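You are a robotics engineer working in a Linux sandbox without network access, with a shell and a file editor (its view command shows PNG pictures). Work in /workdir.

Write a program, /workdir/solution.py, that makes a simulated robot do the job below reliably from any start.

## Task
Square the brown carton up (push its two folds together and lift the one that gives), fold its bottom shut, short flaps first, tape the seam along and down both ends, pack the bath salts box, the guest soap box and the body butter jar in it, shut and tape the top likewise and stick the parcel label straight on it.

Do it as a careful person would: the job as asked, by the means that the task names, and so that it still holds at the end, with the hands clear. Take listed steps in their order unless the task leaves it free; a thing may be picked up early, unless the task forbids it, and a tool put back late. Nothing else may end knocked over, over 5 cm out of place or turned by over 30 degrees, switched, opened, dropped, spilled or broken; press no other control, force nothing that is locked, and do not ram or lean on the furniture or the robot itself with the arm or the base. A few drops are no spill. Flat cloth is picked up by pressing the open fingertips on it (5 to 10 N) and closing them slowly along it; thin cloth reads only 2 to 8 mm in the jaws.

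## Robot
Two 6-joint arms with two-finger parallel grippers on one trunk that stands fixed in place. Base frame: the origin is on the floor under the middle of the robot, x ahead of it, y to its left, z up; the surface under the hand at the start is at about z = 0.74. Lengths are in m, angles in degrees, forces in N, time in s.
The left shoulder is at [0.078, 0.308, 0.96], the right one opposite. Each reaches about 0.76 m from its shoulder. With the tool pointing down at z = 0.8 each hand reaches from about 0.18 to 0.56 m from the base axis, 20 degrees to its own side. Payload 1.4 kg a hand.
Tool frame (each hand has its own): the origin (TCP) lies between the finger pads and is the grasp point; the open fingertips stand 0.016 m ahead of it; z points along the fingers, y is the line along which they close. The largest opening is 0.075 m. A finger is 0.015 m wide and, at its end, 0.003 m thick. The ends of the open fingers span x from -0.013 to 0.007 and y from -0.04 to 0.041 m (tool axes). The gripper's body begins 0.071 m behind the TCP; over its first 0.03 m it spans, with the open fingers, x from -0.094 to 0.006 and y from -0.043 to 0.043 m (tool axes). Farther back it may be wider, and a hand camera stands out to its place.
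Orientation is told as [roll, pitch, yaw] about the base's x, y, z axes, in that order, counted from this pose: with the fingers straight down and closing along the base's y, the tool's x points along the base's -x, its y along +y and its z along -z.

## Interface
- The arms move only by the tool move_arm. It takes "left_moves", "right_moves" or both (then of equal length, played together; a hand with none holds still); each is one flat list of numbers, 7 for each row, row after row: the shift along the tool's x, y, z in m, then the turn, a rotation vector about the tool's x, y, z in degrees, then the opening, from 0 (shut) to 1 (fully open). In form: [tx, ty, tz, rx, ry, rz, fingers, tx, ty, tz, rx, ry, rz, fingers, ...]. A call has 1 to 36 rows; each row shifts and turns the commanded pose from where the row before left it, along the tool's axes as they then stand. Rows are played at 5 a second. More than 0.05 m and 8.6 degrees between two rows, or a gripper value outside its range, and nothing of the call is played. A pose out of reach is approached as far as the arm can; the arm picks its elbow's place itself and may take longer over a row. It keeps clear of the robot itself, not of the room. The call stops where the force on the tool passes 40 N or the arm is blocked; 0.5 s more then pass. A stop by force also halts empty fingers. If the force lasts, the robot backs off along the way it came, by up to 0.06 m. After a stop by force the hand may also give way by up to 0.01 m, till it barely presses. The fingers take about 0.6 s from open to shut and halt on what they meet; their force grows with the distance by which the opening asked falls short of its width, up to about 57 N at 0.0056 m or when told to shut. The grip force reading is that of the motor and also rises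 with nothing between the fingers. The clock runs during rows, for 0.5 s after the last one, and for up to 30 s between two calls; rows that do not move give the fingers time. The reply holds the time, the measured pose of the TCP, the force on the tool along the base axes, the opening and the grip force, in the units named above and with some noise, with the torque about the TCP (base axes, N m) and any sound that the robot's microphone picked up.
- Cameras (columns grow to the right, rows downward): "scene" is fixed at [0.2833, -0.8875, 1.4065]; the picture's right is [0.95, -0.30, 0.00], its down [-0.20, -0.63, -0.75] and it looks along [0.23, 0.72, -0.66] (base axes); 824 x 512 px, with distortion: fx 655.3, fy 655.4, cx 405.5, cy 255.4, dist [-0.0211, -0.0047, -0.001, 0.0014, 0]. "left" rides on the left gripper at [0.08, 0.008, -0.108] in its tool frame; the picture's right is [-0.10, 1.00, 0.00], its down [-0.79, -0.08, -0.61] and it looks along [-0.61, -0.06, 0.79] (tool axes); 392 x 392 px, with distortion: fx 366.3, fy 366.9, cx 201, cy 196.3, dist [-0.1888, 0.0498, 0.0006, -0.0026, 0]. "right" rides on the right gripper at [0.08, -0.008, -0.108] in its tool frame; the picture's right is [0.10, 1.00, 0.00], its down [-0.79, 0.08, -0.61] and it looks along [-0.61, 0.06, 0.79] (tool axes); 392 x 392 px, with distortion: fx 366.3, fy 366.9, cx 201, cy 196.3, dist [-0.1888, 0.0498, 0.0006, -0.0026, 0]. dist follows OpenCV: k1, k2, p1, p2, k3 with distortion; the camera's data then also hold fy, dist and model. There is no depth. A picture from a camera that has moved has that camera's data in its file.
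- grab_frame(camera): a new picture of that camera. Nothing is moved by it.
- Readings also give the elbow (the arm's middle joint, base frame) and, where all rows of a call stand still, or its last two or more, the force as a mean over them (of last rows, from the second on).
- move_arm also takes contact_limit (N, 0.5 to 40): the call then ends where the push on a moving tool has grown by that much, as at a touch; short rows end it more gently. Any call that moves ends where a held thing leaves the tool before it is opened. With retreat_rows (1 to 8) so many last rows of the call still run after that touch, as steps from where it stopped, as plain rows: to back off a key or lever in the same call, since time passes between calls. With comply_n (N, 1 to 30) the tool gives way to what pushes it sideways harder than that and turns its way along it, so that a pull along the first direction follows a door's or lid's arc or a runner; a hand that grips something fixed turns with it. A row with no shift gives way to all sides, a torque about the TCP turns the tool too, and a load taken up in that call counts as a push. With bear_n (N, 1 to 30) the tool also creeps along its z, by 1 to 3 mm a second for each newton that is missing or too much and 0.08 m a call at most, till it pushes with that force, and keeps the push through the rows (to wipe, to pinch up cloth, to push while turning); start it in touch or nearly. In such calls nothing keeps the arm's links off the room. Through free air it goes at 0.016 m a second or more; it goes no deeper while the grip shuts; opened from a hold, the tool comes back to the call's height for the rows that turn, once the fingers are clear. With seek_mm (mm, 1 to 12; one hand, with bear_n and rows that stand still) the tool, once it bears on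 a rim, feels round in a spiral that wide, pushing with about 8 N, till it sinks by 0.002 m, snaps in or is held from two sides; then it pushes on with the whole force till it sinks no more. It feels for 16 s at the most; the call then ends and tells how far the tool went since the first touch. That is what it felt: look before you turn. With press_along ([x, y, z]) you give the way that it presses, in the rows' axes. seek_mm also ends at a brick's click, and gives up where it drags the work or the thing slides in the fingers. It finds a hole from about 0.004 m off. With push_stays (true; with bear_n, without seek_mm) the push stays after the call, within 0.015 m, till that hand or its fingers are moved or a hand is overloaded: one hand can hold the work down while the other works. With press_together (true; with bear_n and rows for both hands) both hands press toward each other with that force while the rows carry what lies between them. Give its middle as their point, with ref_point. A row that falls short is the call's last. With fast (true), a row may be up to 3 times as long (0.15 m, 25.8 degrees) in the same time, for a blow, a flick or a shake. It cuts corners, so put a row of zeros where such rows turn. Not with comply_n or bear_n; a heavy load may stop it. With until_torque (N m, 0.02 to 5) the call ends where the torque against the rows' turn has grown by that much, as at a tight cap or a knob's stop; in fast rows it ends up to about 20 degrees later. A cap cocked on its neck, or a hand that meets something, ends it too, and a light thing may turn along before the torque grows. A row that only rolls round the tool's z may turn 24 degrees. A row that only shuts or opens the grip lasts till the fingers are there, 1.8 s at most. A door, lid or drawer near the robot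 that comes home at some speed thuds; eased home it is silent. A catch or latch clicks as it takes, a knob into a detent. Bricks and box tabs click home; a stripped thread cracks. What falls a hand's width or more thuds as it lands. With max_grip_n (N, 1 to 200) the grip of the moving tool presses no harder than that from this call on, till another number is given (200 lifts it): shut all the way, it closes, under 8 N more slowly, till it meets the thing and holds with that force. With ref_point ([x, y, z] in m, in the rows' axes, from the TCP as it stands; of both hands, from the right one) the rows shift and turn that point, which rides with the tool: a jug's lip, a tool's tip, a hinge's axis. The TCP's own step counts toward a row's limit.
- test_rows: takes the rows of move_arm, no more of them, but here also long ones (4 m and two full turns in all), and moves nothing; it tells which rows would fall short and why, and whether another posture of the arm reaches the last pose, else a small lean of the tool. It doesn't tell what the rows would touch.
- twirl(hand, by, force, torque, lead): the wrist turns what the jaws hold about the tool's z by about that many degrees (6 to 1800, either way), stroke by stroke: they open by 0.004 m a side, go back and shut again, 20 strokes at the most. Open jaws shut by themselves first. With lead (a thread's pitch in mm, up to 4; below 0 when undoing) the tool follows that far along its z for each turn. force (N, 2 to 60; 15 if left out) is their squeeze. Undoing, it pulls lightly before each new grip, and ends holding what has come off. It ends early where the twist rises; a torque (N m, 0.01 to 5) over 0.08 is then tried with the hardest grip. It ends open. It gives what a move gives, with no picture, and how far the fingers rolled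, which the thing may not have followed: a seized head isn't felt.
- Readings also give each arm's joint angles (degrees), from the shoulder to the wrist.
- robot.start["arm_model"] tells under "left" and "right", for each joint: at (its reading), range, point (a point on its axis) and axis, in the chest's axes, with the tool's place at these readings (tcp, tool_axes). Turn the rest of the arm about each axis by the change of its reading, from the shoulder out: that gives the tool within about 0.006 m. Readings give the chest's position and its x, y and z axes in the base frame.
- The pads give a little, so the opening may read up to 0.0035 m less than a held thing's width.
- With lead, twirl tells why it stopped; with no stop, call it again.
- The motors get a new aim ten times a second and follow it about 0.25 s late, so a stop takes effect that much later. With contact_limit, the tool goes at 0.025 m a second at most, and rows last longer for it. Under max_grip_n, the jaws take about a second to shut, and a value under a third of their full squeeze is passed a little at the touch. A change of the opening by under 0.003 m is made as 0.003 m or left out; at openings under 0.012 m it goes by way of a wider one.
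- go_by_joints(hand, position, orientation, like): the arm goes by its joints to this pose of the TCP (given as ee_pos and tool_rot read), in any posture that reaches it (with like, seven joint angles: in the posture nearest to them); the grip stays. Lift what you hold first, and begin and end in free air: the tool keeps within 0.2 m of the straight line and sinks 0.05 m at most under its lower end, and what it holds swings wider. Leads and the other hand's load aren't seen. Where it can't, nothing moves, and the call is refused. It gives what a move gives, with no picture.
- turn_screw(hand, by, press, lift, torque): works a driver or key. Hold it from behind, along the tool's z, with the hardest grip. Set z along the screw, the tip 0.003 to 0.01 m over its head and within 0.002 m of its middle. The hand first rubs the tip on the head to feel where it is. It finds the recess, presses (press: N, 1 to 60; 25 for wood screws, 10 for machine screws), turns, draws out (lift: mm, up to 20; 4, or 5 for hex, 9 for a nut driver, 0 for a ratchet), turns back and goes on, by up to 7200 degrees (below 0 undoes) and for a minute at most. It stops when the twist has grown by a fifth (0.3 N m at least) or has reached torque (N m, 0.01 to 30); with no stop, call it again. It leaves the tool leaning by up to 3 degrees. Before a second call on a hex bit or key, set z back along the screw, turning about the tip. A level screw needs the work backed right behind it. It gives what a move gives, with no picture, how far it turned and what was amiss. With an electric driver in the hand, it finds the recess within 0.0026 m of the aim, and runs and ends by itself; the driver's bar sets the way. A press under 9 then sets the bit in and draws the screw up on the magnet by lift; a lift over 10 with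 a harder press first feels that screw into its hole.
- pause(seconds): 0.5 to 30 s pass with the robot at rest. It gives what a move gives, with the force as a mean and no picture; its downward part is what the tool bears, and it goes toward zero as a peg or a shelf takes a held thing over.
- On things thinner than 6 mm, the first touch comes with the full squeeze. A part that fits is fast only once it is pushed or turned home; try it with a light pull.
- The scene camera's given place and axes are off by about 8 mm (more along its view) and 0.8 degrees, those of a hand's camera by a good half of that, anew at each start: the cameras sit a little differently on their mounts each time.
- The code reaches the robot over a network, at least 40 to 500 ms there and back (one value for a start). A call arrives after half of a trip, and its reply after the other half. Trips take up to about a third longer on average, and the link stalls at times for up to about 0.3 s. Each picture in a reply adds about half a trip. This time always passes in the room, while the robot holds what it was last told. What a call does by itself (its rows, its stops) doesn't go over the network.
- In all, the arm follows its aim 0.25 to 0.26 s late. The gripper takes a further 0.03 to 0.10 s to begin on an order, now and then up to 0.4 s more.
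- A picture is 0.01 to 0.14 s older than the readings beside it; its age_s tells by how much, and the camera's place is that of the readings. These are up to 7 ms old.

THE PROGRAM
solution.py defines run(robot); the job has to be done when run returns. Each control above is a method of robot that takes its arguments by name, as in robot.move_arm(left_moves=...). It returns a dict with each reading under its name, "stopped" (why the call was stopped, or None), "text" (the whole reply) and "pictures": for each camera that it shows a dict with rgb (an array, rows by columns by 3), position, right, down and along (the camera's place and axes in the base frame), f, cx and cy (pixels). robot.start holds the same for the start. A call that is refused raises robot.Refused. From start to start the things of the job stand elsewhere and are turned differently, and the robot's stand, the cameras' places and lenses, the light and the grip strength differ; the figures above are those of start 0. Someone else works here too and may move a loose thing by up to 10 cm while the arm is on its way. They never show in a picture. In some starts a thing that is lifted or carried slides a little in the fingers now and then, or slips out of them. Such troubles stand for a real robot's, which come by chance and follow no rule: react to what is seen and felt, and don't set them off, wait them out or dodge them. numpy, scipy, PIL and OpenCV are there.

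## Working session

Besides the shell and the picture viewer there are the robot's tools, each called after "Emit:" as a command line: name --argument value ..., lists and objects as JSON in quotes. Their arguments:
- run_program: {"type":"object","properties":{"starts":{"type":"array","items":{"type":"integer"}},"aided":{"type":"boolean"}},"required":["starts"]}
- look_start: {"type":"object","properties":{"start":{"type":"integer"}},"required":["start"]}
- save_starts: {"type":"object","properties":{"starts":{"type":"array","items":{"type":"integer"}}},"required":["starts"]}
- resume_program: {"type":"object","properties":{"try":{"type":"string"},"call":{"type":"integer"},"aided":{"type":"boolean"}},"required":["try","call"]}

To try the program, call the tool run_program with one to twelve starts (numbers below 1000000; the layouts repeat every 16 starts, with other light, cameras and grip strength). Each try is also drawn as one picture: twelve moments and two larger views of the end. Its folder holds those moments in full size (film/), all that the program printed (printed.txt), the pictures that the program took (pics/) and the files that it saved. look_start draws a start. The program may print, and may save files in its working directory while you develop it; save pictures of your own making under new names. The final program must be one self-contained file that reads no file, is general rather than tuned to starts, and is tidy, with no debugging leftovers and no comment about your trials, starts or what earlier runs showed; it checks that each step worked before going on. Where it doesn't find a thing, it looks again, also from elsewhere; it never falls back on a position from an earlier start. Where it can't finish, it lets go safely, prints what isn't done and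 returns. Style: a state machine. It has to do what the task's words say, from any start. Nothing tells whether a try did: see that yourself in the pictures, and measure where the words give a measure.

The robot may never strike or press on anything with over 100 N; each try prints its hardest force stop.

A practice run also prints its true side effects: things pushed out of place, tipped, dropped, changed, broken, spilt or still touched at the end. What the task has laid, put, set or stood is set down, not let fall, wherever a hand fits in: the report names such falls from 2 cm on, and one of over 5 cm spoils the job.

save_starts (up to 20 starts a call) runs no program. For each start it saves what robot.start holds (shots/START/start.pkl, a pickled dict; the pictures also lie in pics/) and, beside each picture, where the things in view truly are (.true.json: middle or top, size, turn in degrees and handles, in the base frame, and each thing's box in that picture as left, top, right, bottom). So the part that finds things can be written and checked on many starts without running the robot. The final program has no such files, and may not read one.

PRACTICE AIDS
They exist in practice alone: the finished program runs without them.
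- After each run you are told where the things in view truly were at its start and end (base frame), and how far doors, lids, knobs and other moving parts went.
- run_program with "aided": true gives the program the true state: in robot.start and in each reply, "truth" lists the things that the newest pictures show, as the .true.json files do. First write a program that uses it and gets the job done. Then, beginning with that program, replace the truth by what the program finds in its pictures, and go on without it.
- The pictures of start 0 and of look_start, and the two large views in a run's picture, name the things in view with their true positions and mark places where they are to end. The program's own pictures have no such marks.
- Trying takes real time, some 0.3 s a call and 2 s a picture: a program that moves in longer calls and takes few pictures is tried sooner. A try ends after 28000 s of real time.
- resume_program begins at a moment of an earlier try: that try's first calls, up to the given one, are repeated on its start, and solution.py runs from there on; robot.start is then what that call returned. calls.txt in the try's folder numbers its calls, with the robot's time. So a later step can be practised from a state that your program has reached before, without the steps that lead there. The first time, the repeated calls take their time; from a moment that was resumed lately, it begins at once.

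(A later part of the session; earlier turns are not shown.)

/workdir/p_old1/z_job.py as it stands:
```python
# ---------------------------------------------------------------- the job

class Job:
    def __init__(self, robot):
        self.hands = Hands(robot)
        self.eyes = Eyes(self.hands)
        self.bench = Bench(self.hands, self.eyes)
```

View /workdir/v/a.png

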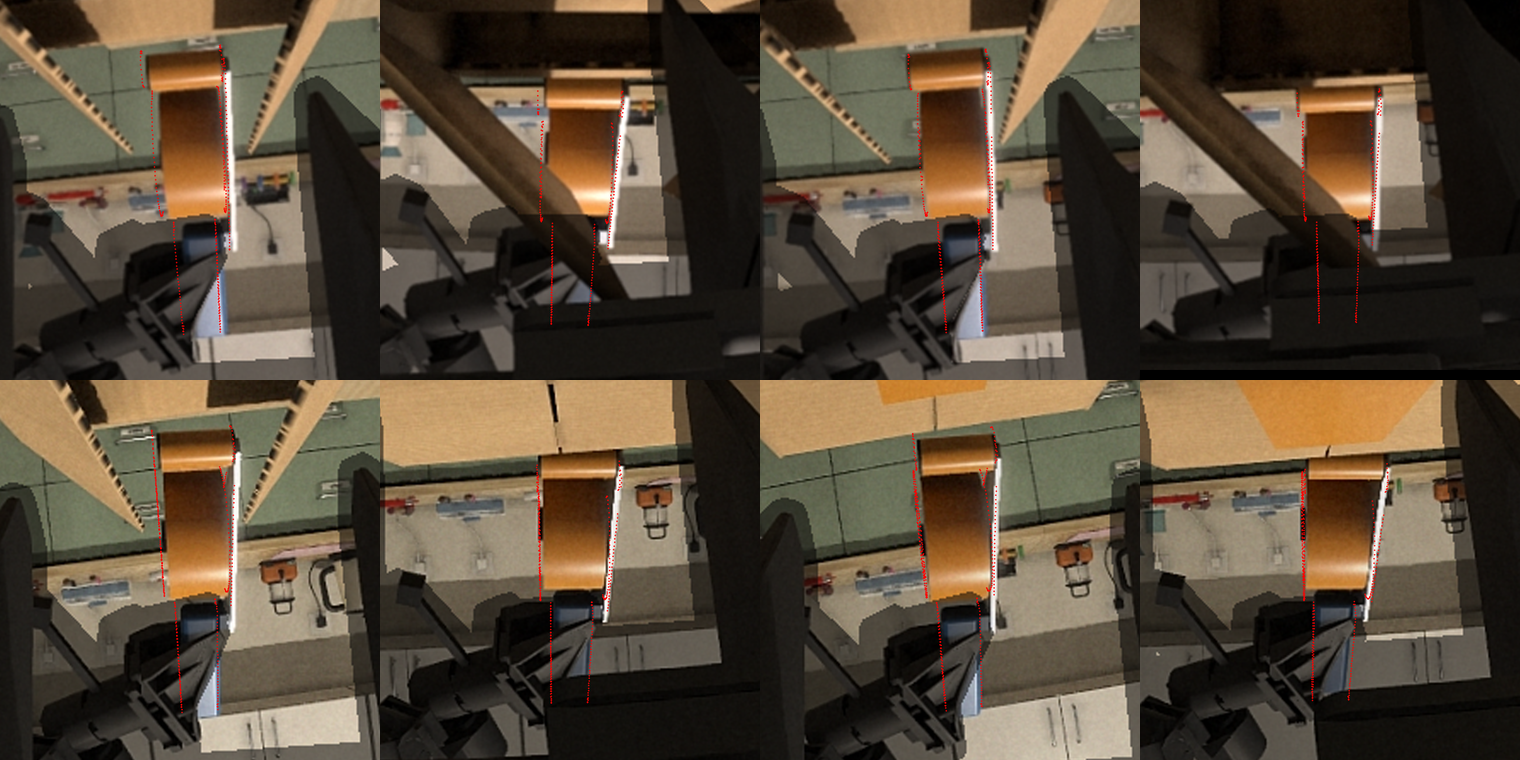

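```bash
cd /workdir && wc -l p/*.py && cat p/l_label.py
```

```text
    77 p/a_geometry.py
   180 p/b_kinematics.py
   258 p/c_motion.py
   249 p/d_vision.py
   123 p/dev.py
   197 p/e_things.py
   212 p/f_eyes.py
   168 p/g_survey.py
   178 p/h_square.py
   219 p/i_flaps.py
   183 p/j_tape.py
   139 p/k_pack.py
   107 p/l_label.py
   223 p/z_job.py
  2513 total
# ---------------------------------------------------------------- the label

BITE, LABEL_ASIDE = 0.016, -0.036
LAYING = ((-0.04, 0.11, 20), (-0.04, 0.065, 20), (-0.042, 0.055, 20), (-0.048, 0.04, 22), (-0.053, 0.025, 25), (-0.056, 0.012, 28))


def pinching_label(edge, ahead, pitch, side, opening=0.0):
    """The left hand's pose with its fingers above and below the label's edge, the camera to this side."""
    R = aim(cosd(pitch) * ahead - sind(pitch) * UP, x=side * cross(UP, ahead))
    return edge + BITE * ahead - R @ TIP, R, opening


def hanging_label(edge, yaw, pitch, droop):
    slopes = pitch + droop * (1 - np.linspace(1, 0, 7) ** 3)
    line = edge + np.cumsum([0 * UP] + [cosd(a) * heading(yaw) - sind(a) * UP for a in slopes], 0) * LABEL[0] / 7
    aside = LABEL[1] / 2 * heading(yaw + 90)
    return Shape(chain([*(line + aside), *(line - aside)[::-1]]), [], [('white', line[2:-1] + side * aside) for side in (-0.87, 0.87)])


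def label_spot(carton, along=0.0, height=0.0):
    return carton.rim + along * carton.u + LABEL_ASIDE * carton.v + (CARD / 2 + height) * UP


def take_label(bench):
    """Pinch the label's free end and peel it off, with a grip that serves for laying it too."""
    hands, left, carton, place = bench.hands, bench.hands.left, bench.carton, bench.places['label']
    ahead, boxes = heading(place[2]), bench.boxes('label', 'carton')
    edge = on_table(place, LABEL_HEIGHT - TABLE) - LABEL[0] / 2 * ahead

    def at(pitch, side, back, up=0.0, opening=0.0):
        return pinching_label(edge - back * ahead + up * UP, ahead, pitch, side, opening)

    def ease(way):
        poses = [at(*way, 0.04), at(*way, 0), at(*way, 0.05, 0.1)]
        poses += [pinching_label(label_spot(carton, *step[:2]), carton.u, step[2], way[1]) for step in LAYING]
        return min(0.02, *(left.margin(p, R, hand_balls(0.45, False), boxes) for p, R, _ in poses)) - 0.0002 * abs(way[0] - 6)

    way = max(((pitch, side) for pitch in range(0, 36, 5) for side in (1, -1)), key=ease)
    log('pitch', way, ease(way))
    hands.travel(left, [at(*way, 0.04, 0.07, 1.0)], bench.boxes())
    hands.settle(left)
    bench.confirm('label', left)
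    hands.move([at(*way, 0.04, 0.03, 0.45), at(*way, 0.03, 0, 0.45)], step=0.015)
    hands.settle(left)
    hands.move(at(*way, 0, 0, 0.45), step=0.01)
    hands.settle(left)
    hands.move(at(*way, 0), max_grip_n=200)
    hands.move([at(*way, *step) for step in ((0, 0.01), (0.005, 0.025), (0.015, 0.045), (0.03, 0.07), (0.05, 0.1))], step=0.008)
    left.load, left.holds = np.array([(0, 0, 0.06, 0.04), (0, 0.03, 0.08, 0.03), (0, -0.03, 0.08, 0.03)]), ('label', way[1])


def dab(bench, alongs, opening=0.0, other=None):
    """The right fingertips press on the label at these places."""
    hands, right, carton = bench.hands, bench.hands.right, bench.carton

    def finger(along, height, force=0.0):
        pose, = right.fit([label_spot(carton, along, height)], aim(-0.35 * carton.u - UP, carton.v), TIP, opening,
                          bench.boxes('carton'), other=other)
        return right.pressing(pose, -force * UP)

    hands.travel(right, [finger(alongs[0] + 0.02, 0.07)], bench.boxes())
    hands.settle(right)
    for along in alongs:
        hands.move(right=[finger(along, 0.015), finger(along, 0), finger(along, 0, 5), finger(along, 0, 5)], step=0.01)
        if other is None:
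            hands.move(right=finger(along, 0.015), step=0.01)


def lay_label(bench):
    """Line the hanging label up with the seam, and lower it till its free end sticks; that end is held as the fingers let go."""
    hands, left, right, carton, side = bench.hands, bench.hands.left, bench.hands.right, bench.carton, bench.hands.left.holds[1]
    shift, yaw = np.zeros(3), carton.yaw

    def hold(along, height, pitch, opening=0.0):
        return pinching_label(label_spot(carton, along, height) + shift, heading(yaw), pitch, side, opening)

    hands.travel(left, [hold(*LAYING[0])], bench.boxes())
    hands.settle(left)
    edge, pitch = label_spot(carton, *LAYING[0][:2]), LAYING[0][2]
    for _ in range(3):
        views = bench.eyes.look(edge + 0.06 * carton.u, bench.boxes(), (right,), spread=(0.04, 0.05, 0.02), distances=(0.25, 0.4))
        found, *quality = locate(lambda x: hanging_label([*x[:2], edge[2]], x[2], pitch, x[3]), views, edge, 0.025,
                                 [(yaw + turn, droop) for turn in range(-18, 19, 3) for droop in (10, 20, 30)], (0.01, 0.01, 8, 10), 0.004)
        log('HANG', I((found[:2] - edge[:2]) * 1000), I([found[2] - yaw, found[3]]), np.round(quality, 2), true_label(bench))
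        if plain(*quality):
            break
    else:
        left.load, left.holds = left.load[:0], None
        raise Trouble('the label is not in the fingers')
    shift[:2], yaw = edge[:2] - found[:2], 2 * yaw - found[2]
    hands.move([hold(*step) for step in LAYING[:2]], step=0.008)
    hands.settle(left)
    log('OVER', true_label(bench))
    left.load, left.holds = left.load[:0], None
    hands.move([hold(*step) for step in LAYING[2:]], step=0.008)
    dab(bench, [0.043], other=left.balls())
    hands.move([hold(*LAYING[-1], 0.15)] * 2, step=0.008)
    hands.move(left.backed(*(-back * carton.u + up * UP for back, up in ((0.01, 0), (0.024, 0.002), (0.04, 0.015), (0.08, 0.06)))), step=0.008)
    hands.move(right=right.backed(0.02 * UP, 0.07 * UP), step=0.015)


def press_label(bench):
    dab(bench, np.linspace(0.048, -0.048, 9))
    dab(bench, np.linspace(-0.048, 0.048, 5), 0.7)
    bench.hands.move(right=bench.hands.right.backed(0.07 * UP))
```

```bash
cd /workdir && cat p/j_tape.py && cat exp/gh.py
```

```text
# ---------------------------------------------------------------- taping

GUN_BALLS = np.array([(0.11, 0.015, 0, 0.05), (*HUB, 0.06), (0.18, -0.015, 0, 0.03), (*ROLLER, 0.028), (-0.05, 0, 0, 0.022)])
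GUN_WEIGHT, ROLLER_PRESS = 6.0, 8.0
TIPPED = [rot([angle, 0, 0]) @ STANCES['gun'][stance] for angle, stance in ((0, 0), (-15, 2), (50, 2), (-50, 3))]
SPIN = -15


def gun_grip(backward, slant=22, stance=0):
    """The tool's pose in the gun's axes. Only with the camera toward the roller (backward) can the wrist hold the gun upright."""
    axes = STANCES['gun'][stance]
    return [0.04 if not stance else 0.025 if backward else 0.008, 0, 0] - 0.003 * axes[2], axes.T @ aim([sind(slant), 0, -cosd(slant)], x=[1 if backward else -1, 0, 0])


def handle_width(grip):
    return np.abs(grip[1][:, 1]) @ [0, 0.022, 0.036]


def on_gun(place, turn, grip, height=0.0, gap=None):
    """The hand's pose with this grip on the gun as it rests at the place, turned like this; with a gap the fingers are open."""
    axes = rot(place[2] * UP) @ turn
    return (on_table(place, resting_height('gun', turn) + height) + axes @ grip[0], axes @ grip[1],
            (handle_width(grip) + gap) / 0.075 if gap else 0.0)


def gun_ease(bench, place, turn, grip):
    """The margin with which the hand comes to this grip."""
    p, R, opening = on_gun(place, turn, grip, 0, 0.03)
    body = BODIES['gun'].moved(resting_height('gun', turn) * UP, turn).moved(on_table(place), rot(place[2] * UP))
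    hand = hand_balls(opening) + [0, 0, 0, -0.004]
    return bench.hands.right.margin(p + np.outer((0, 0.08), UP), R, hand, bench.boxes('gun') + body.solids).min()


def pick_gun(bench, grip):
    hands, right, place, turn = bench.hands, bench.hands.right, bench.places['gun'], STANCES['gun'][bench.stances['gun']]
    hands.travel(right, [on_gun(place, turn, grip, height, 0.03) for height in (0.09, 0.05)], bench.boxes())
    hands.settle(right)
    bench.confirm('gun', right)
    hands.move(right=on_gun(place, turn, grip, 0, 0.03), step=0.015)
    hands.move(right=on_gun(place, turn, grip), max_grip_n=200)
    log('gunwidth', right.width)
    if abs(right.width - handle_width(grip)) > 0.005:
        bench.fallen.add('gun')
        raise Trouble("the gun's handle is not between the fingers")
    right.load = np.column_stack([(GUN_BALLS[:, :3] - grip[0]) @ grip[1], GUN_BALLS[:, 3]])
    right.weight, right.holds, bench.grip = GUN_WEIGHT, ('gun', bench.places.pop('gun')), grip
    hands.move(right=on_gun(place, turn, grip, 0.06), step=0.015)


def put_gun(bench, place, turn=TIPPED[0]):
    hands, right, grip = bench.hands, bench.hands.right, bench.grip
    hands.travel(right, [on_gun(place, turn, grip, 0.06)], bench.boxes())
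    hands.settle(right)
    hands.move(right=[on_gun(place, turn, grip, height) for height in (0.02, 0.002)], step=0.008)
    right.load, right.weight, right.holds = right.load[:0], 0.0, None
    bench.places['gun'], bench.stances['gun'], bench.grip = place, 0, None
    if turn[2, 2] < 0.99:
        bench.fallen.add('gun')
    p, R, opening = on_gun(place, turn, grip, 0, 0.03)
    hands.move(right=[(p, R, 0.0)] * 2 + [(p, R, opening)] * 3 + [(p - 0.05 * R[:, 2] + lift * UP, R, opening) for lift in (0, 0.045)])


def gun_rest(bench, yaws=None):
    """The place next to its own where the gun can be taken with the camera toward the roller; or one for each of these yaws."""
    home = bench.homes['gun']
    middle = on_table(home) + rot(home[2] * UP) @ HUB
    middle[0] = max(min(middle[0] - 0.02, 0.47), bench.homes['tray'][0] - 0.04)
    places = [np.array([*(middle - rot(yaw * UP) @ HUB)[:2], yaw]) for yaw in yaws or range(0, 61, 3)]
    return places if yaws else min(places, key=lambda place: 0.1 * abs(place[2] - home[2]) + sum(
        bench.hands.right.lacks(*on_gun(place + [0, 0, -4], TIPPED[0], gun_grip(True), height)[:2], hand_balls(0.7, False), []).sum()
        for height in (0, 0.09)))


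def fetch_gun(bench, backward):
    """Take the gun with this grip. If it does not lie right for that, lay it anew, or tip it toward its proper side: then False."""
    place, stance = bench.places['gun'], bench.stances['gun']
    turn, tipped = STANCES['gun'][stance], TIPPED[stance]
    least = -0.01 if norm((place - gun_rest(bench)) * [1, 1, 0.003]) < 0.025 else 0.008
    if not stance and gun_ease(bench, place, turn, gun_grip(backward)) > least:
        pick_gun(bench, gun_grip(backward))
        return True
    options, rests = [], gun_rest(bench, range(-150, 136, 15)) if stance else [gun_rest(bench)]
    for side, slant in itertools.product((False, True), range(-38, 53, 10)):
        grip = gun_grip(side, slant, stance)
        ease = min(gun_ease(bench, place, turn, grip), 0.015)
        options += [(min(ease, gun_ease(bench, rest, tipped, grip)) - 1e-4 * abs(slant - 22) - 2e-5 * abs(rest[2] - 20), grip, rest)
                    for rest in rests if ease > -0.005]
    ease, grip, rest = max(options, key=lambda option: option[0], default=(-1, None, None))
    log('relay_gun', stance, round(ease * 1000), grip and I(rotvec(DOWN @ turn @ grip[1])), grip and I(rest * [1000, 1000, 1]))
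    if ease < -0.01:
        raise Trouble('the gun is out of reach')
    pick_gun(bench, grip)
    put_gun(bench, rest, tipped)
    return False


def at_seam(bench, along, height, lean, force=np.zeros(3), aside=0.0):
    """The hand's pose with the gun's roller at this place in the seam's plane, pushing with this force."""
    carton, (p, R) = bench.carton, bench.grip
    axes = aim(-carton.v, x=-sind(lean) * carton.u - cosd(lean) * UP)
    pose = carton.rim + along * carton.u + aside * carton.v + height * UP + axes @ (p - ROLLER), axes @ R, 0.0
    return bench.hands.right.pressing(pose, force, (ROLLER - p) @ R)


def bring_gun(bench):
    bench.hands.travel(bench.hands.right, [at_seam(bench, 0.19, 0.0, 40)], bench.boxes())
    bench.hands.settle(bench.hands.right)


def lay_strip(bench):
    """Roll the tape up the right end, over the edge and along the seam past its middle; there the blade cuts it.

    The soft wrist makes the roller jump as it passes the edge, so it is eased over and then brought back to the edge.
    """
    hands, right, carton = bench.hands, bench.hands.right, bench.carton
    wall, top, low = LONG / 2 + CARD + ROLLER_RADIUS, CARD / 2 + ROLLER_RADIUS, -0.05 if carton.lower else -0.06
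    offset = np.zeros(2)

    def roll(along, height, lean, push=0.0, press=0.0):
        """Gives where the roller has got to."""
        hands.move(right=at_seam(bench, along + offset[0], height, lean, -push * carton.u - press * UP, offset[1]), step=0.007, turn=4)
        roller = (right.tip((ROLLER - bench.grip[0]) @ bench.grip[1]) - carton.rim) @ carton.axes
        offset[1] -= 0.5 * roller[1] * (max(push, press) > 5)
        log('   roller', I(roller * 1000), true_roller(bench), round(press, 1))
        return roller

    hands.move(right=[at_seam(bench, wall + gap, low, 45) for gap in (0.04, 0.015)], step=0.02)
    hands.settle(right)
    offset[0] = np.clip(roll(wall, low, 45, 6.5)[0] - wall, -0.012, 0.012)
    for height in (-0.035, -0.015):
        roll(wall, height, 44, 6)
    for height in np.arange(-0.004, 0.025, 0.004):
        passed = wall + offset[0] - roll(wall, height, 42, 4.5)[0]
        if passed > 0.014:
            break
    if passed < 0.005:
        raise Trouble('the roller does not pass the edge')
    roll(0.108, top, 38, 0, 2)
    press = 7
    for along, lean in ((0.108, 32), (0.1, 28), (0.08, 25), (0.04, 22), (0, 20), (-0.04, 20)):
        if roll(along, top, lean, along < 0.1, press)[2] < top - 0.012:
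            raise Trouble('the roller has slipped off the edge')
        press = np.clip(press + 0.7 * (ROLLER_PRESS - GUN_WEIGHT - right.force[2]), 7, 14)
    hands.move(right=[at_seam(bench, along, top + height, lean) for along, height, lean in
                      ((-0.045, 0.012, 35), (-0.05, 0.035, 55), (-0.04, 0.1, 45))], step=0.012, turn=5)
    bench.carton = Carton(*carton.place[:2], carton.yaw, 90, [90] * 4, carton.lower)


def let_go(bench):
    left = bench.hands.left
    bench.hands.move(left.backed(0.03 * UP - 0.01 * bench.carton.u, 0.09 * UP - 0.05 * bench.carton.u))


def spin(bench, place):
    """Two fingertips on opposite walls, at opposite ends, turn the shut carton clockwise: half a turn takes two goes."""
    hands, carton, boxes = bench.hands, bench.carton, bench.boxes('carton')
    left, right, bulk = hands.left, hands.right, carton.bulk()
    crosswise = abs(wrap(carton.yaw, 180)) > 55
    length, width = (LONG / 2, SHORT / 2) if crosswise else (SHORT / 2, LONG / 2)
    start = 90 + wrap(carton.yaw + 90 * crosswise, 180)
    turn = SPIN * crosswise - start

    def tip(arm, share, gap, lift=0.0):
        middle, yaw = carton.rim + share * (on_table(place) - carton.place), start + share * turn
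        point = middle + arm.side * ((length - 0.028) * heading(yaw) + (width + CARD + gap) * heading(yaw + 90))
        body = Box(bulk.centre + middle - carton.rim, rot(share * turn * UP) @ bulk.axes, bulk.half)
        if arm is right:
            wish, offset, other = aim(-UP, x=heading(yaw + 90)), FLAT_SIDE, None
        else:
            wish, offset = aim(heading(yaw / 3 - 68) - 0.8 * UP, x=-UP), TIP
            other = right.balls(tip(right, share, gap, lift * share))
        return arm.fit([point + (lift - 0.025) * UP], wish, offset, boxes=boxes + [body], other=other, gap=0.008)[0]

    for arm in (right, left):
        hands.travel(arm, [tip(arm, 0, 0.025, 0.06)], bench.boxes())
    bench.confirm_carton(left, right)
    hands.move(tip(left, 0, 0.018), tip(right, 0, 0.018))
    hands.settle(left, right)
    hands.move(*([tip(arm, share, 0) for share in np.linspace(0, 1, 10)] for arm in (left, right)), step=0.012)
    hands.move(*([tip(arm, 1, 0.018), tip(arm, 1, 0.03, 0.07)] for arm in (left, right)), step=0.02)
    bench.carton = Carton(*place, wrap(carton.yaw + turn + 60, 180) - 60, 90, carton.flaps, carton.lower)


"""the gun in the hand, seen from the left hand"""
from data import *
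import re,time
def gun_in_hand(bench,views,carton):
    right,(p,R)=bench.hands.right,bench.grip
    def axes(x): return right.R@R.T@rot([0,x[2],0])
    def make(x): return BODIES['gun'].moved(right.p-axes(x)@p+[*x[:2],0],axes(x))
    x,*q=locate(make,views,np.zeros(2),.008,[[s] for s in range(-9,37,3)],(.004,.004,10),.004,carton.panels())
    return x,q,make(x),((axes(x)-axes([0,0,0]))@(ROLLER-p)+[*x[:2],0])@carton.v,((axes(x)-axes([0,0,0]))@(ROLLER-p))@carton.v
ims=[]
for d in sorted(sum((glob.glob('/workdir/runs/'+a) for a in sys.argv[1:]),[])):
    R=Replay(d); L=open(d+'/log.txt').read().split('== ')
    for blk in L:
        if not blk.startswith('tape') or 'HELD' not in blk: continue
        n0=int(blk.split()[1]); job=R.job(glob.glob(d+f'/mark_{n0:04d}-tape.pkl')[0]); b=job.bench; b.grip=gun_grip(True)
        ns=[int(re.findall(r'^#(\d+)',part,re.M)[-1]) for part in (blk[:blk.index('HELD')].rsplit('CONFIRM',1)[0],blk[:blk.index('HELD')])]
        r=re.findall(r'roller (\([^)]*\)) true(\([^)]*\)) lean -?\d+ pitch (-?\d+)',blk); bias=np.median([eval(t)[1]-eval(e)[1] for e,t,_ in r[:6]]) if r else np.nan
        out=f'{d[-11:]} {n0} true bias {bias:.0f} pitch {r[0][2] if r else ""} |'
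        for n in ns:
            ks=[k for k in sorted(R.file) if k>n][:2]; views=R.views(job,ks); c=b.carton if n==ns[0] else Carton(*b.carton.place[:2],b.carton.yaw,90,[90]*4,b.carton.lower)
            x,q,sh,lat,lat2=gun_in_hand(b,views,c); out+=f' sag {x[2]:.1f} lat {lat*1000:.0f}/{lat2*1000:.0f} q{I(np.array(q)*100)} |'
            if abs(bias)>7 and len(ims)<8: ims.append(draw(views[1],sh+Shape(solids=c.panels()),centre=b.hands.right.p-.05*UP,half=.17,size=380))
        print(out,flush=True)
sheet(ims,4)
```

```bash
cd /workdir && cat p/z_job.py p/g_survey.py
```

```text
# ---------------------------------------------------------------- the job

PATIENCE = 10
TASKS = {'bottom': 'shutting and taping the bottom', 'top': 'shutting and taping the top', 'gun': 'putting the tape gun back',
         'label': 'sticking the label on'}


class Job:
    """A state machine. Each state does one step; `judge` then looks at what came of it and chooses the next."""

    def __init__(self, robot):
        self.hands = Hands(robot)
        self.eyes = Eyes(self.hands)
        self.bench = Bench(self.hands, self.eyes)
        self.arms = (self.hands.left, self.hands.right)
        self.to_pack = ['jar', 'soap', 'salts']
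        self.undone = list(TASKS)
        self.gun_touched, self.last_step, self.goal, self.more_room = False, None, None, 0.0
        self.tries = collections.Counter()

    def run(self, state):
        while state:
            attempt = (state.__name__, len(self.undone), len(self.to_pack))
            self.tries[attempt] += 1
            if state != self.judge and self.tries[attempt] > PATIENCE:
                state = self.give_up
            if state not in (self.judge, self.recover, self.shift):
                self.last_step = state
            try:
                state = state()
            except (Trouble, ValueError, self.hands.robot.Refused) as trouble:
                print(state.__name__ + ':', trouble)
                state = None if state == self.give_up else self.recover

    def survey(self):
        self.bench.survey()
        return self.square

    def judge(self):
        for arm in self.arms:
            arm.idle = True
        carton = self.bench.see_carton()
        if carton.lying:
            return self.turn_over if carton.lower else self.square if carton.skew < 72 else self.stand
        if carton.lower and self.to_pack:
            return self.shift if self.misplaced(self.packing_place(), 0.04, 12) else self.pack
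        if carton.shut:
            return self.judge_tape(carton)
        near_flap, right_flap, far_flap, left_flap = carton.flaps
        if self.misplaced(self.bench.work_place(0.155), 0.02 if far_flap < 30 else 0.04, 8):
            return self.shift
        if far_flap < 30:
            if min(left_flap, right_flap) >= 42:
                return self.far_flap
            crooked = max(near_flap, far_flap) > (1 if self.last_step == self.short_flaps else 4)
            return self.spread if crooked and self.last_step != self.spread else self.short_flaps
        return self.near_flap if near_flap < 30 else self.tape

    def judge_tape(self, carton):
        """Each strip covers the right end and half of the seam."""
        bench, half = self.bench, dots(np.linspace(0.006, 0.114, 13), [0], 0.003)
        if abs(wrap(carton.yaw + 90, 180)) > 35:
            return self.spin
        if self.misplaced(bench.work_place(0.18), 0.07, 12):
            return self.shift
        views = bench.views + ([] if tape_share(bench.views, carton, END_TAPE) > 0.8 else bench.see_right_end())
        log('TAPED', *(round(tape_share(views, carton, points), 2) for points in (half, half * [-1, 1, 1], END_TAPE)))
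        if tape_share(views, carton, half) < 0.95 or tape_share(views, carton, END_TAPE) < 0.8:
            return self.tape
        if tape_share(views, carton, half * [-1, 1, 1]) < 0.6:
            return self.spin
        side = 'top' if carton.lower else 'bottom'
        if side in self.undone:
            self.undone.remove(side)
        return self.turn_over if side == 'bottom' else self.return_gun if 'gun' in self.undone else self.label

    def misplaced(self, place, distance, angle):
        self.goal, carton = place, self.bench.carton
        return norm(carton.place[:2] - place) > distance or abs(wrap(carton.yaw + 90, 180)) > angle

    def packing_place(self):
        return self.bench.work_place(max(0.18, self.bench.work_place(0)[1] + 0.23) + self.more_room)

    def square(self):
        square_up(self.bench)
        return self.judge

    def stand(self):
        stand_up(self.bench)
        return self.judge

    def shift(self):
        carton = self.bench.carton
        (shift if carton.lower or carton.flaps[0] > 30 else drag)(self.bench, self.goal)
        return self.judge

    def spread(self):
        for flap in (2, 0):
            if self.bench.carton.flaps[flap] > 1:
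                spread(self.bench, flap)
        return self.judge

    def short_flaps(self):
        crease_short_flaps(self.bench)
        return self.judge

    def far_flap(self):
        fold_far_flap(self.bench)
        return self.judge

    def near_flap(self):
        turn_flat(self.bench, 0)
        return self.judge

    def tape(self):
        bench = self.bench
        bench.see('gun')
        if not self.gun_touched:
            bench.homes['gun'], self.gun_touched = bench.places['gun'], True
        if not fetch_gun(bench, backward=True):
            return self.tape
        bring_gun(bench)
        hold_shut(bench)
        lay_strip(bench)
        let_go(bench)
        put_gun(bench, gun_rest(bench))
        return self.judge

    def spin(self):
        spin(self.bench, self.bench.work_place(0.18))
        return self.judge

    def turn_over(self):
        turn_over(self.bench, self.packing_place())
        return self.judge

    def pack(self):
        """An item counts as packed once it is seen in the carton, or was let go there and shows nowhere else."""
        bench, name = self.bench, self.to_pack[0]
        try:
            bench.see(name)
        except NotFound:
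            if not bench.carton.surrounds(bench.places[name]):
                raise
        if bench.carton.surrounds(bench.places[name]):
            del bench.places[self.to_pack.pop(0)]
            return self.judge
        if pack(bench, name):
            return self.pack
        self.to_pack.append(self.to_pack.pop(0))
        self.more_room = min(self.more_room + 0.05, 0.1)
        return self.judge

    def return_gun(self):
        bench = self.bench
        bench.see('gun')
        miss = bench.places['gun'] - bench.homes['gun']
        if norm(miss[:2]) < 0.02 and abs(wrap(miss[2])) < 10 and not bench.stances['gun']:
            self.undone.remove('gun')
            return self.judge
        if fetch_gun(bench, backward=False):
            put_gun(bench, bench.homes['gun'])
        return self.return_gun

    def label(self):
        if not self.hands.left.holds:
            self.bench.see('label')
            take_label(self.bench)
        lay_label(self.bench)
        return self.press_label

    def press_label(self):
        for arm in self.arms:
            arm.idle = True
        self.bench.see_carton()
        press_label(self.bench)
        self.undone.remove('label')
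        return self.finish

    def finish(self):
        for arm in self.arms:
            self.hands.park(arm, self.bench.boxes())

    def give_up(self):
        """Lower what is still held till it touches, let go and get clear."""
        print('Not done:', ', '.join([TASKS[task] for task in self.undone] + ['packing the ' + name for name in self.to_pack]))
        for arm in self.arms:
            if arm.holds:
                arm.restart()
                with contextlib.suppress(Trouble):
                    self.hands.go(arm, arm.backed((TABLE - arm.tip()[2]) * UP), step=0.01, contact_limit=12)
            if not arm.idle:
                self.hands.draw_back(arm, TABLE + 0.3)
        self.finish()

    def recover(self):
        """Put back what the hands still hold, and draw them back."""
        bench = self.bench
        for arm in self.arms:
            if arm.holds and arm.holds[0] != 'label' and not self.hands.still_holds(arm):
                name, place = arm.holds[:2]
                bench.places[name], arm.holds = np.array([*arm.p[:2], place[2]]), None
                bench.fallen.add(name)
            if not arm.holds and not arm.idle:
                self.hands.draw_back(arm, bench.carton.rim[2] + 0.11 if bench.carton else TABLE)
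        for arm in self.arms:
            if arm.holds:
                name, place, *pose = arm.holds
                arm.restart()
                self.hands.go(arm, arm.backed(0.02 * UP, 0.1 * UP), step=0.02)
                if name == 'gun':
                    put_gun(bench, place, STANCES[name][bench.stances[name]])
                elif name == 'label':
                    return self.label
                else:
                    bench.places[name] = place
                    set_down(bench, arm, name, [raised(pose[0], height) for height in (0.06, 0.015, 0)])
        return self.judge if bench.carton else self.survey


def run(robot):
    job = Job(robot)
    job.run(job.survey)
# ---------------------------------------------------------------- the table and what stands on it

UNSEEN = [Box([0.55, 0, 0.76], 0, [0.35, 0.9, 0.08]), Box([0.85, -0.3, 0.85], 0, [0.24, 0.6, 0.17])]


class NotFound(Trouble):
    """No picture shows the thing."""


def on_table(place, height=0.0):
    return np.array([place[0], place[1], TABLE + height])


def plain(share, colours):
    """Whether a fit is good enough to be trusted."""
    return share + 0.5 * min(colours, 0.6) > 0.85


class Bench:
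    """Where things stand: (x, y, yaw) by name, and the carton."""

    def __init__(self, hands, eyes):
        self.hands, self.eyes = hands, eyes
        self.places, self.homes, self.carton, self.grip, self.views = {}, {}, None, None, []
        self.stances, self.fallen, self.alarm = collections.Counter(), set(), np.zeros(2)

    def boxes(self, *without):
        """What the arms have to keep clear of."""
        boxes = [Box(self.eyes.scene[0], 0, [0.06] * 3)]
        if not self.homes:
            return boxes + UNSEEN
        for name, place in self.places.items():
            if name not in without:
                boxes += (resting(name, self.stances[name]) if self.stances[name] else SHAPES[name]).placed(*place).solids
        boxes.append(Box(on_table(self.homes['leaflet']) + [0.3, -0.5, 0], 0, [0.27, 0.3, 0.13]))
        return boxes + ([] if 'carton' in without else [self.carton.bulk()])

    def work_place(self, room):
        """Where the carton's middle is `room` from the tray, as near to the arms as the table and the leaflet allow."""
        tray, leaflet = self.homes['tray'], self.homes['leaflet']
        y = SHAPES['tray'].placed(*tray).edges[..., 1].min() - room
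        foot = leaflet[0] - (y - leaflet[1]) * math.tan(math.radians(leaflet[2]))
        return np.array([min(max(0.45, tray[0] - 0.025), foot - 0.18), y])

    def seek(self, name, arm, centre, reach, views, step=0.012):
        """Find a thing in one of the pictures, or else in new ones from elsewhere."""
        for fresh in range(4):
            for view in views:
                place, *quality = find(name, [view], centre, reach, step)
                if plain(*quality):
                    return place
            target = on_table(centre) + fresh * 0.04 * heading(120 * fresh)
            views = self.eyes.views_round(arm, [target] * (1 + bool(fresh)), self.boxes(), distances=(0.42, 0.55), lowest=55)
        raise NotFound('the ' + name + ' was not found')

    def survey(self):
        """Find all things, and calibrate the arms and the cameras on them."""
        eyes, left, right, places = self.eyes, self.hands.left, self.hands.right, {}
        for arm in (left, right):
            self.hands.park(arm, self.boxes())
        views = eyes.glance()
        places['flat'] = self.seek('flat', right, np.array([0.45, -0.15]), 0.3, views[:1])
        across = heading(places['flat'][2])
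        middle = on_table(places['flat']) + 0.085 * across
        places['tray'] = self.seek('tray', left, middle - 0.35 * across, 0.2, views[:1])
        targets = [on_table(places['tray'], 0.03) + [0.05, 0, 0], middle]
        views += eyes.views_round(right, [targets[0]] * 4 + [targets[1]] * 6, self.boxes())
        places['gun'] = self.seek('gun', right, middle + 0.31 * across - [0.05, 0, 0], 0.22, [])
        hub = on_table(places['gun'], 0.03) + 0.09 * heading(places['gun'][2])
        views += eyes.views_round(right, [hub] * 3, self.boxes(), distances=(0.3, 0.42), lowest=55)
        views += eyes.views_round(left, [targets[0]] * 6 + [targets[1]] * 4, self.boxes())
        for arm in (left, right):
            eyes.fit_mount(arm, [view for view in views if view.arm is arm])
        eyes.calibrate(views, places, rough=True)
        aside = {'tray': places.pop('tray')}
        for name, centre, reach in (*((item, aside['tray'], 0.14) for item in ITEMS),
                                    ('label', aside['tray'] + [0.17, 0, 0], 0.18)):
            places[name], *quality = find(name, showing(views, centre)[:6], centre, reach)
            if not plain(*quality):
                places[name] = self.seek(name, left, centre, reach + 0.08, [], 0.008)
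        if eyes.calibrate(views, places) < 0.6:
            raise Trouble('the pictures do not agree with each other')
        aside['tray'] = find('tray', showing(views, aside['tray'])[:6], aside['tray'], 0.02)[0]
        behind = middle + [0.27, 0, 0]
        aside['leaflet'] = find('leaflet', views[:1] + showing(views[1:], behind, 0.3)[:5], behind, 0.2, 0.012)[0]
        self.carton = Carton(*places.pop('flat'), skew=FLAT_SKEW, lying=True)
        self.places = {**places, **aside}
        self.homes = dict(self.places)

    def size(self, name):
        return np.abs(STANCES[name][self.stances[name]]) @ SIZES[name]

    def see(self, name):
        """Look where a thing is now. If it has fallen or is not about where it was, look farther round and for any stance."""
        old, left, right, screens = self.places.get(name, self.homes[name]), self.hands.left, self.hands.right, self.carton.panels()
        to_middle, misses = 0.08 * (name == 'gun'), 0
        for attempt in range(8):
            target = on_table(old, 0.03) + to_middle * heading(old[2]) + 0.11 * heading(90 * misses) * (misses > 2)
            inside = self.carton.surrounds(target)
            views = self.eyes.look(target, self.boxes(), (right,) if inside or name == 'gun' else (left, right),
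                                   spread=(0.06, 0.06, 0.02), distances=(0.33, 0.5), lowest=76 if inside else 55)
            if name in STANCES and (name in self.fallen or self.stances[name] or misses > 1):
                place, stance, *quality = find_fallen(name, views, target, 0.16 + to_middle, screens)
            else:
                stance, (place, *quality) = 0, find(name, views, old, 0.11 + 0.03 * misses, screens=screens)
            log('SEE', name, stance, I((place - old) * [1000, 1000, 1]), np.round(quality, 2), true_miss(self, name, place))
            misses = 0 if plain(*quality) and quality[1] > 0.25 else misses + 1
            if not misses:
                old, self.places[name], self.stances[name] = place, place, stance
                if norm(on_table(place, 0.03) + to_middle * heading(place[2]) - target) < 0.05 + 0.02 * attempt:
                    self.fallen.discard(name)
                    return place
        raise NotFound('the ' + name + ' was not found')

    def is_news(self, place):
        """A thing that seems again to have been moved to the same place has deceived the eye."""
        last, self.alarm = self.alarm, place[:2]
        return norm(place[:2] - last) > 0.008

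    def confirm(self, name, arm):
        """With the hand about to touch a thing: has it been moved meanwhile?"""
        old = self.places[name]
        if self.stances[name]:
            return
        place, share, colours = find(name, self.eyes.glance(arm), old, 0.11, screens=self.carton.panels())
        log('CONFIRM', name, I((place - old) * [1000, 1000, 1]), np.round([share, colours], 2), true_miss(self, name, place))
        turned = name != 'jar' and abs(wrap(place[2] - old[2], 180)) > 12
        if share > 0.8 and colours > 0.5 and (turned or norm((place - old)[:2]) > 0.012) and self.is_news(place):
            self.places[name] = place
            raise Trouble('the ' + name + ' has been moved')

    def see_carton(self):
        """Look at the carton. If it is not about as expected, try the other ways in which it can stand or lie."""
        for _ in range(3):
            likely = self.carton
            self.views = views = self.eyes.look(likely.middle + 0.05 * UP, self.boxes(), (self.hands.right, self.hands.left),
                                                distances=(0.38, 0.56))
            carton, support, share = find_carton(views, likely, 0.11, range(-24, 25, 6))
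            if share < 0.6 or support < 120:
                log('DOUBT', cstr(carton), round(support), round(share, 2))
                fits = [find_carton(views, Carton(*likely.place[:2], -90, 90, flaps, lower, lying), 0.2, turns, skews)
                        for flaps, lower in likely.ways()
                        for lying, turns, skews in ((True, range(-45, 46, 9), (FLAT_SKEW, 15, 30, 45, 65, 88)),
                                                    (False, range(-60, 120, 9), [90] if lower else (60, 75, 90)))]
                carton, support, share = max([(carton, support, share), *fits], key=lambda fit: fit[1])
            log('CARTON', cstr(carton), round(support), round(share, 2), true_miss(self, 'carton', carton))
            self.carton = carton
            if share >= 0.55 and support >= 120:
                return carton
            self.carton = likely
        raise NotFound('the carton was not found')

    def see_right_end(self):
        end = self.carton.rim + LONG / 2 * self.carton.u - 0.02 * UP
        return self.eyes.views_round(self.hands.right, [end] * 2, self.boxes(), distances=(0.25, 0.42), lowest=20, facing=self.carton.u)

    def confirm_carton(self, *arms):
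        """Settle the hands next to the carton: has it been moved meanwhile?"""
        self.hands.settle(*arms)
        views, old = self.eyes.glance(*arms), self.carton
        carton, support, share = find_carton(views, old, 0.11, range(-18, 19, 6))
        before = sum(view.support(old.shape()) for view in views)
        log('CONFIRM', cstr(carton), round(support), round(before), round(share, 2), true_miss(self, 'carton', carton))
        if share > 0.6 and support > before + 100 and norm(carton.place - old.place) > 0.02 and self.is_news(carton.place):
            self.carton = carton
            raise Trouble('the carton has been moved')
```

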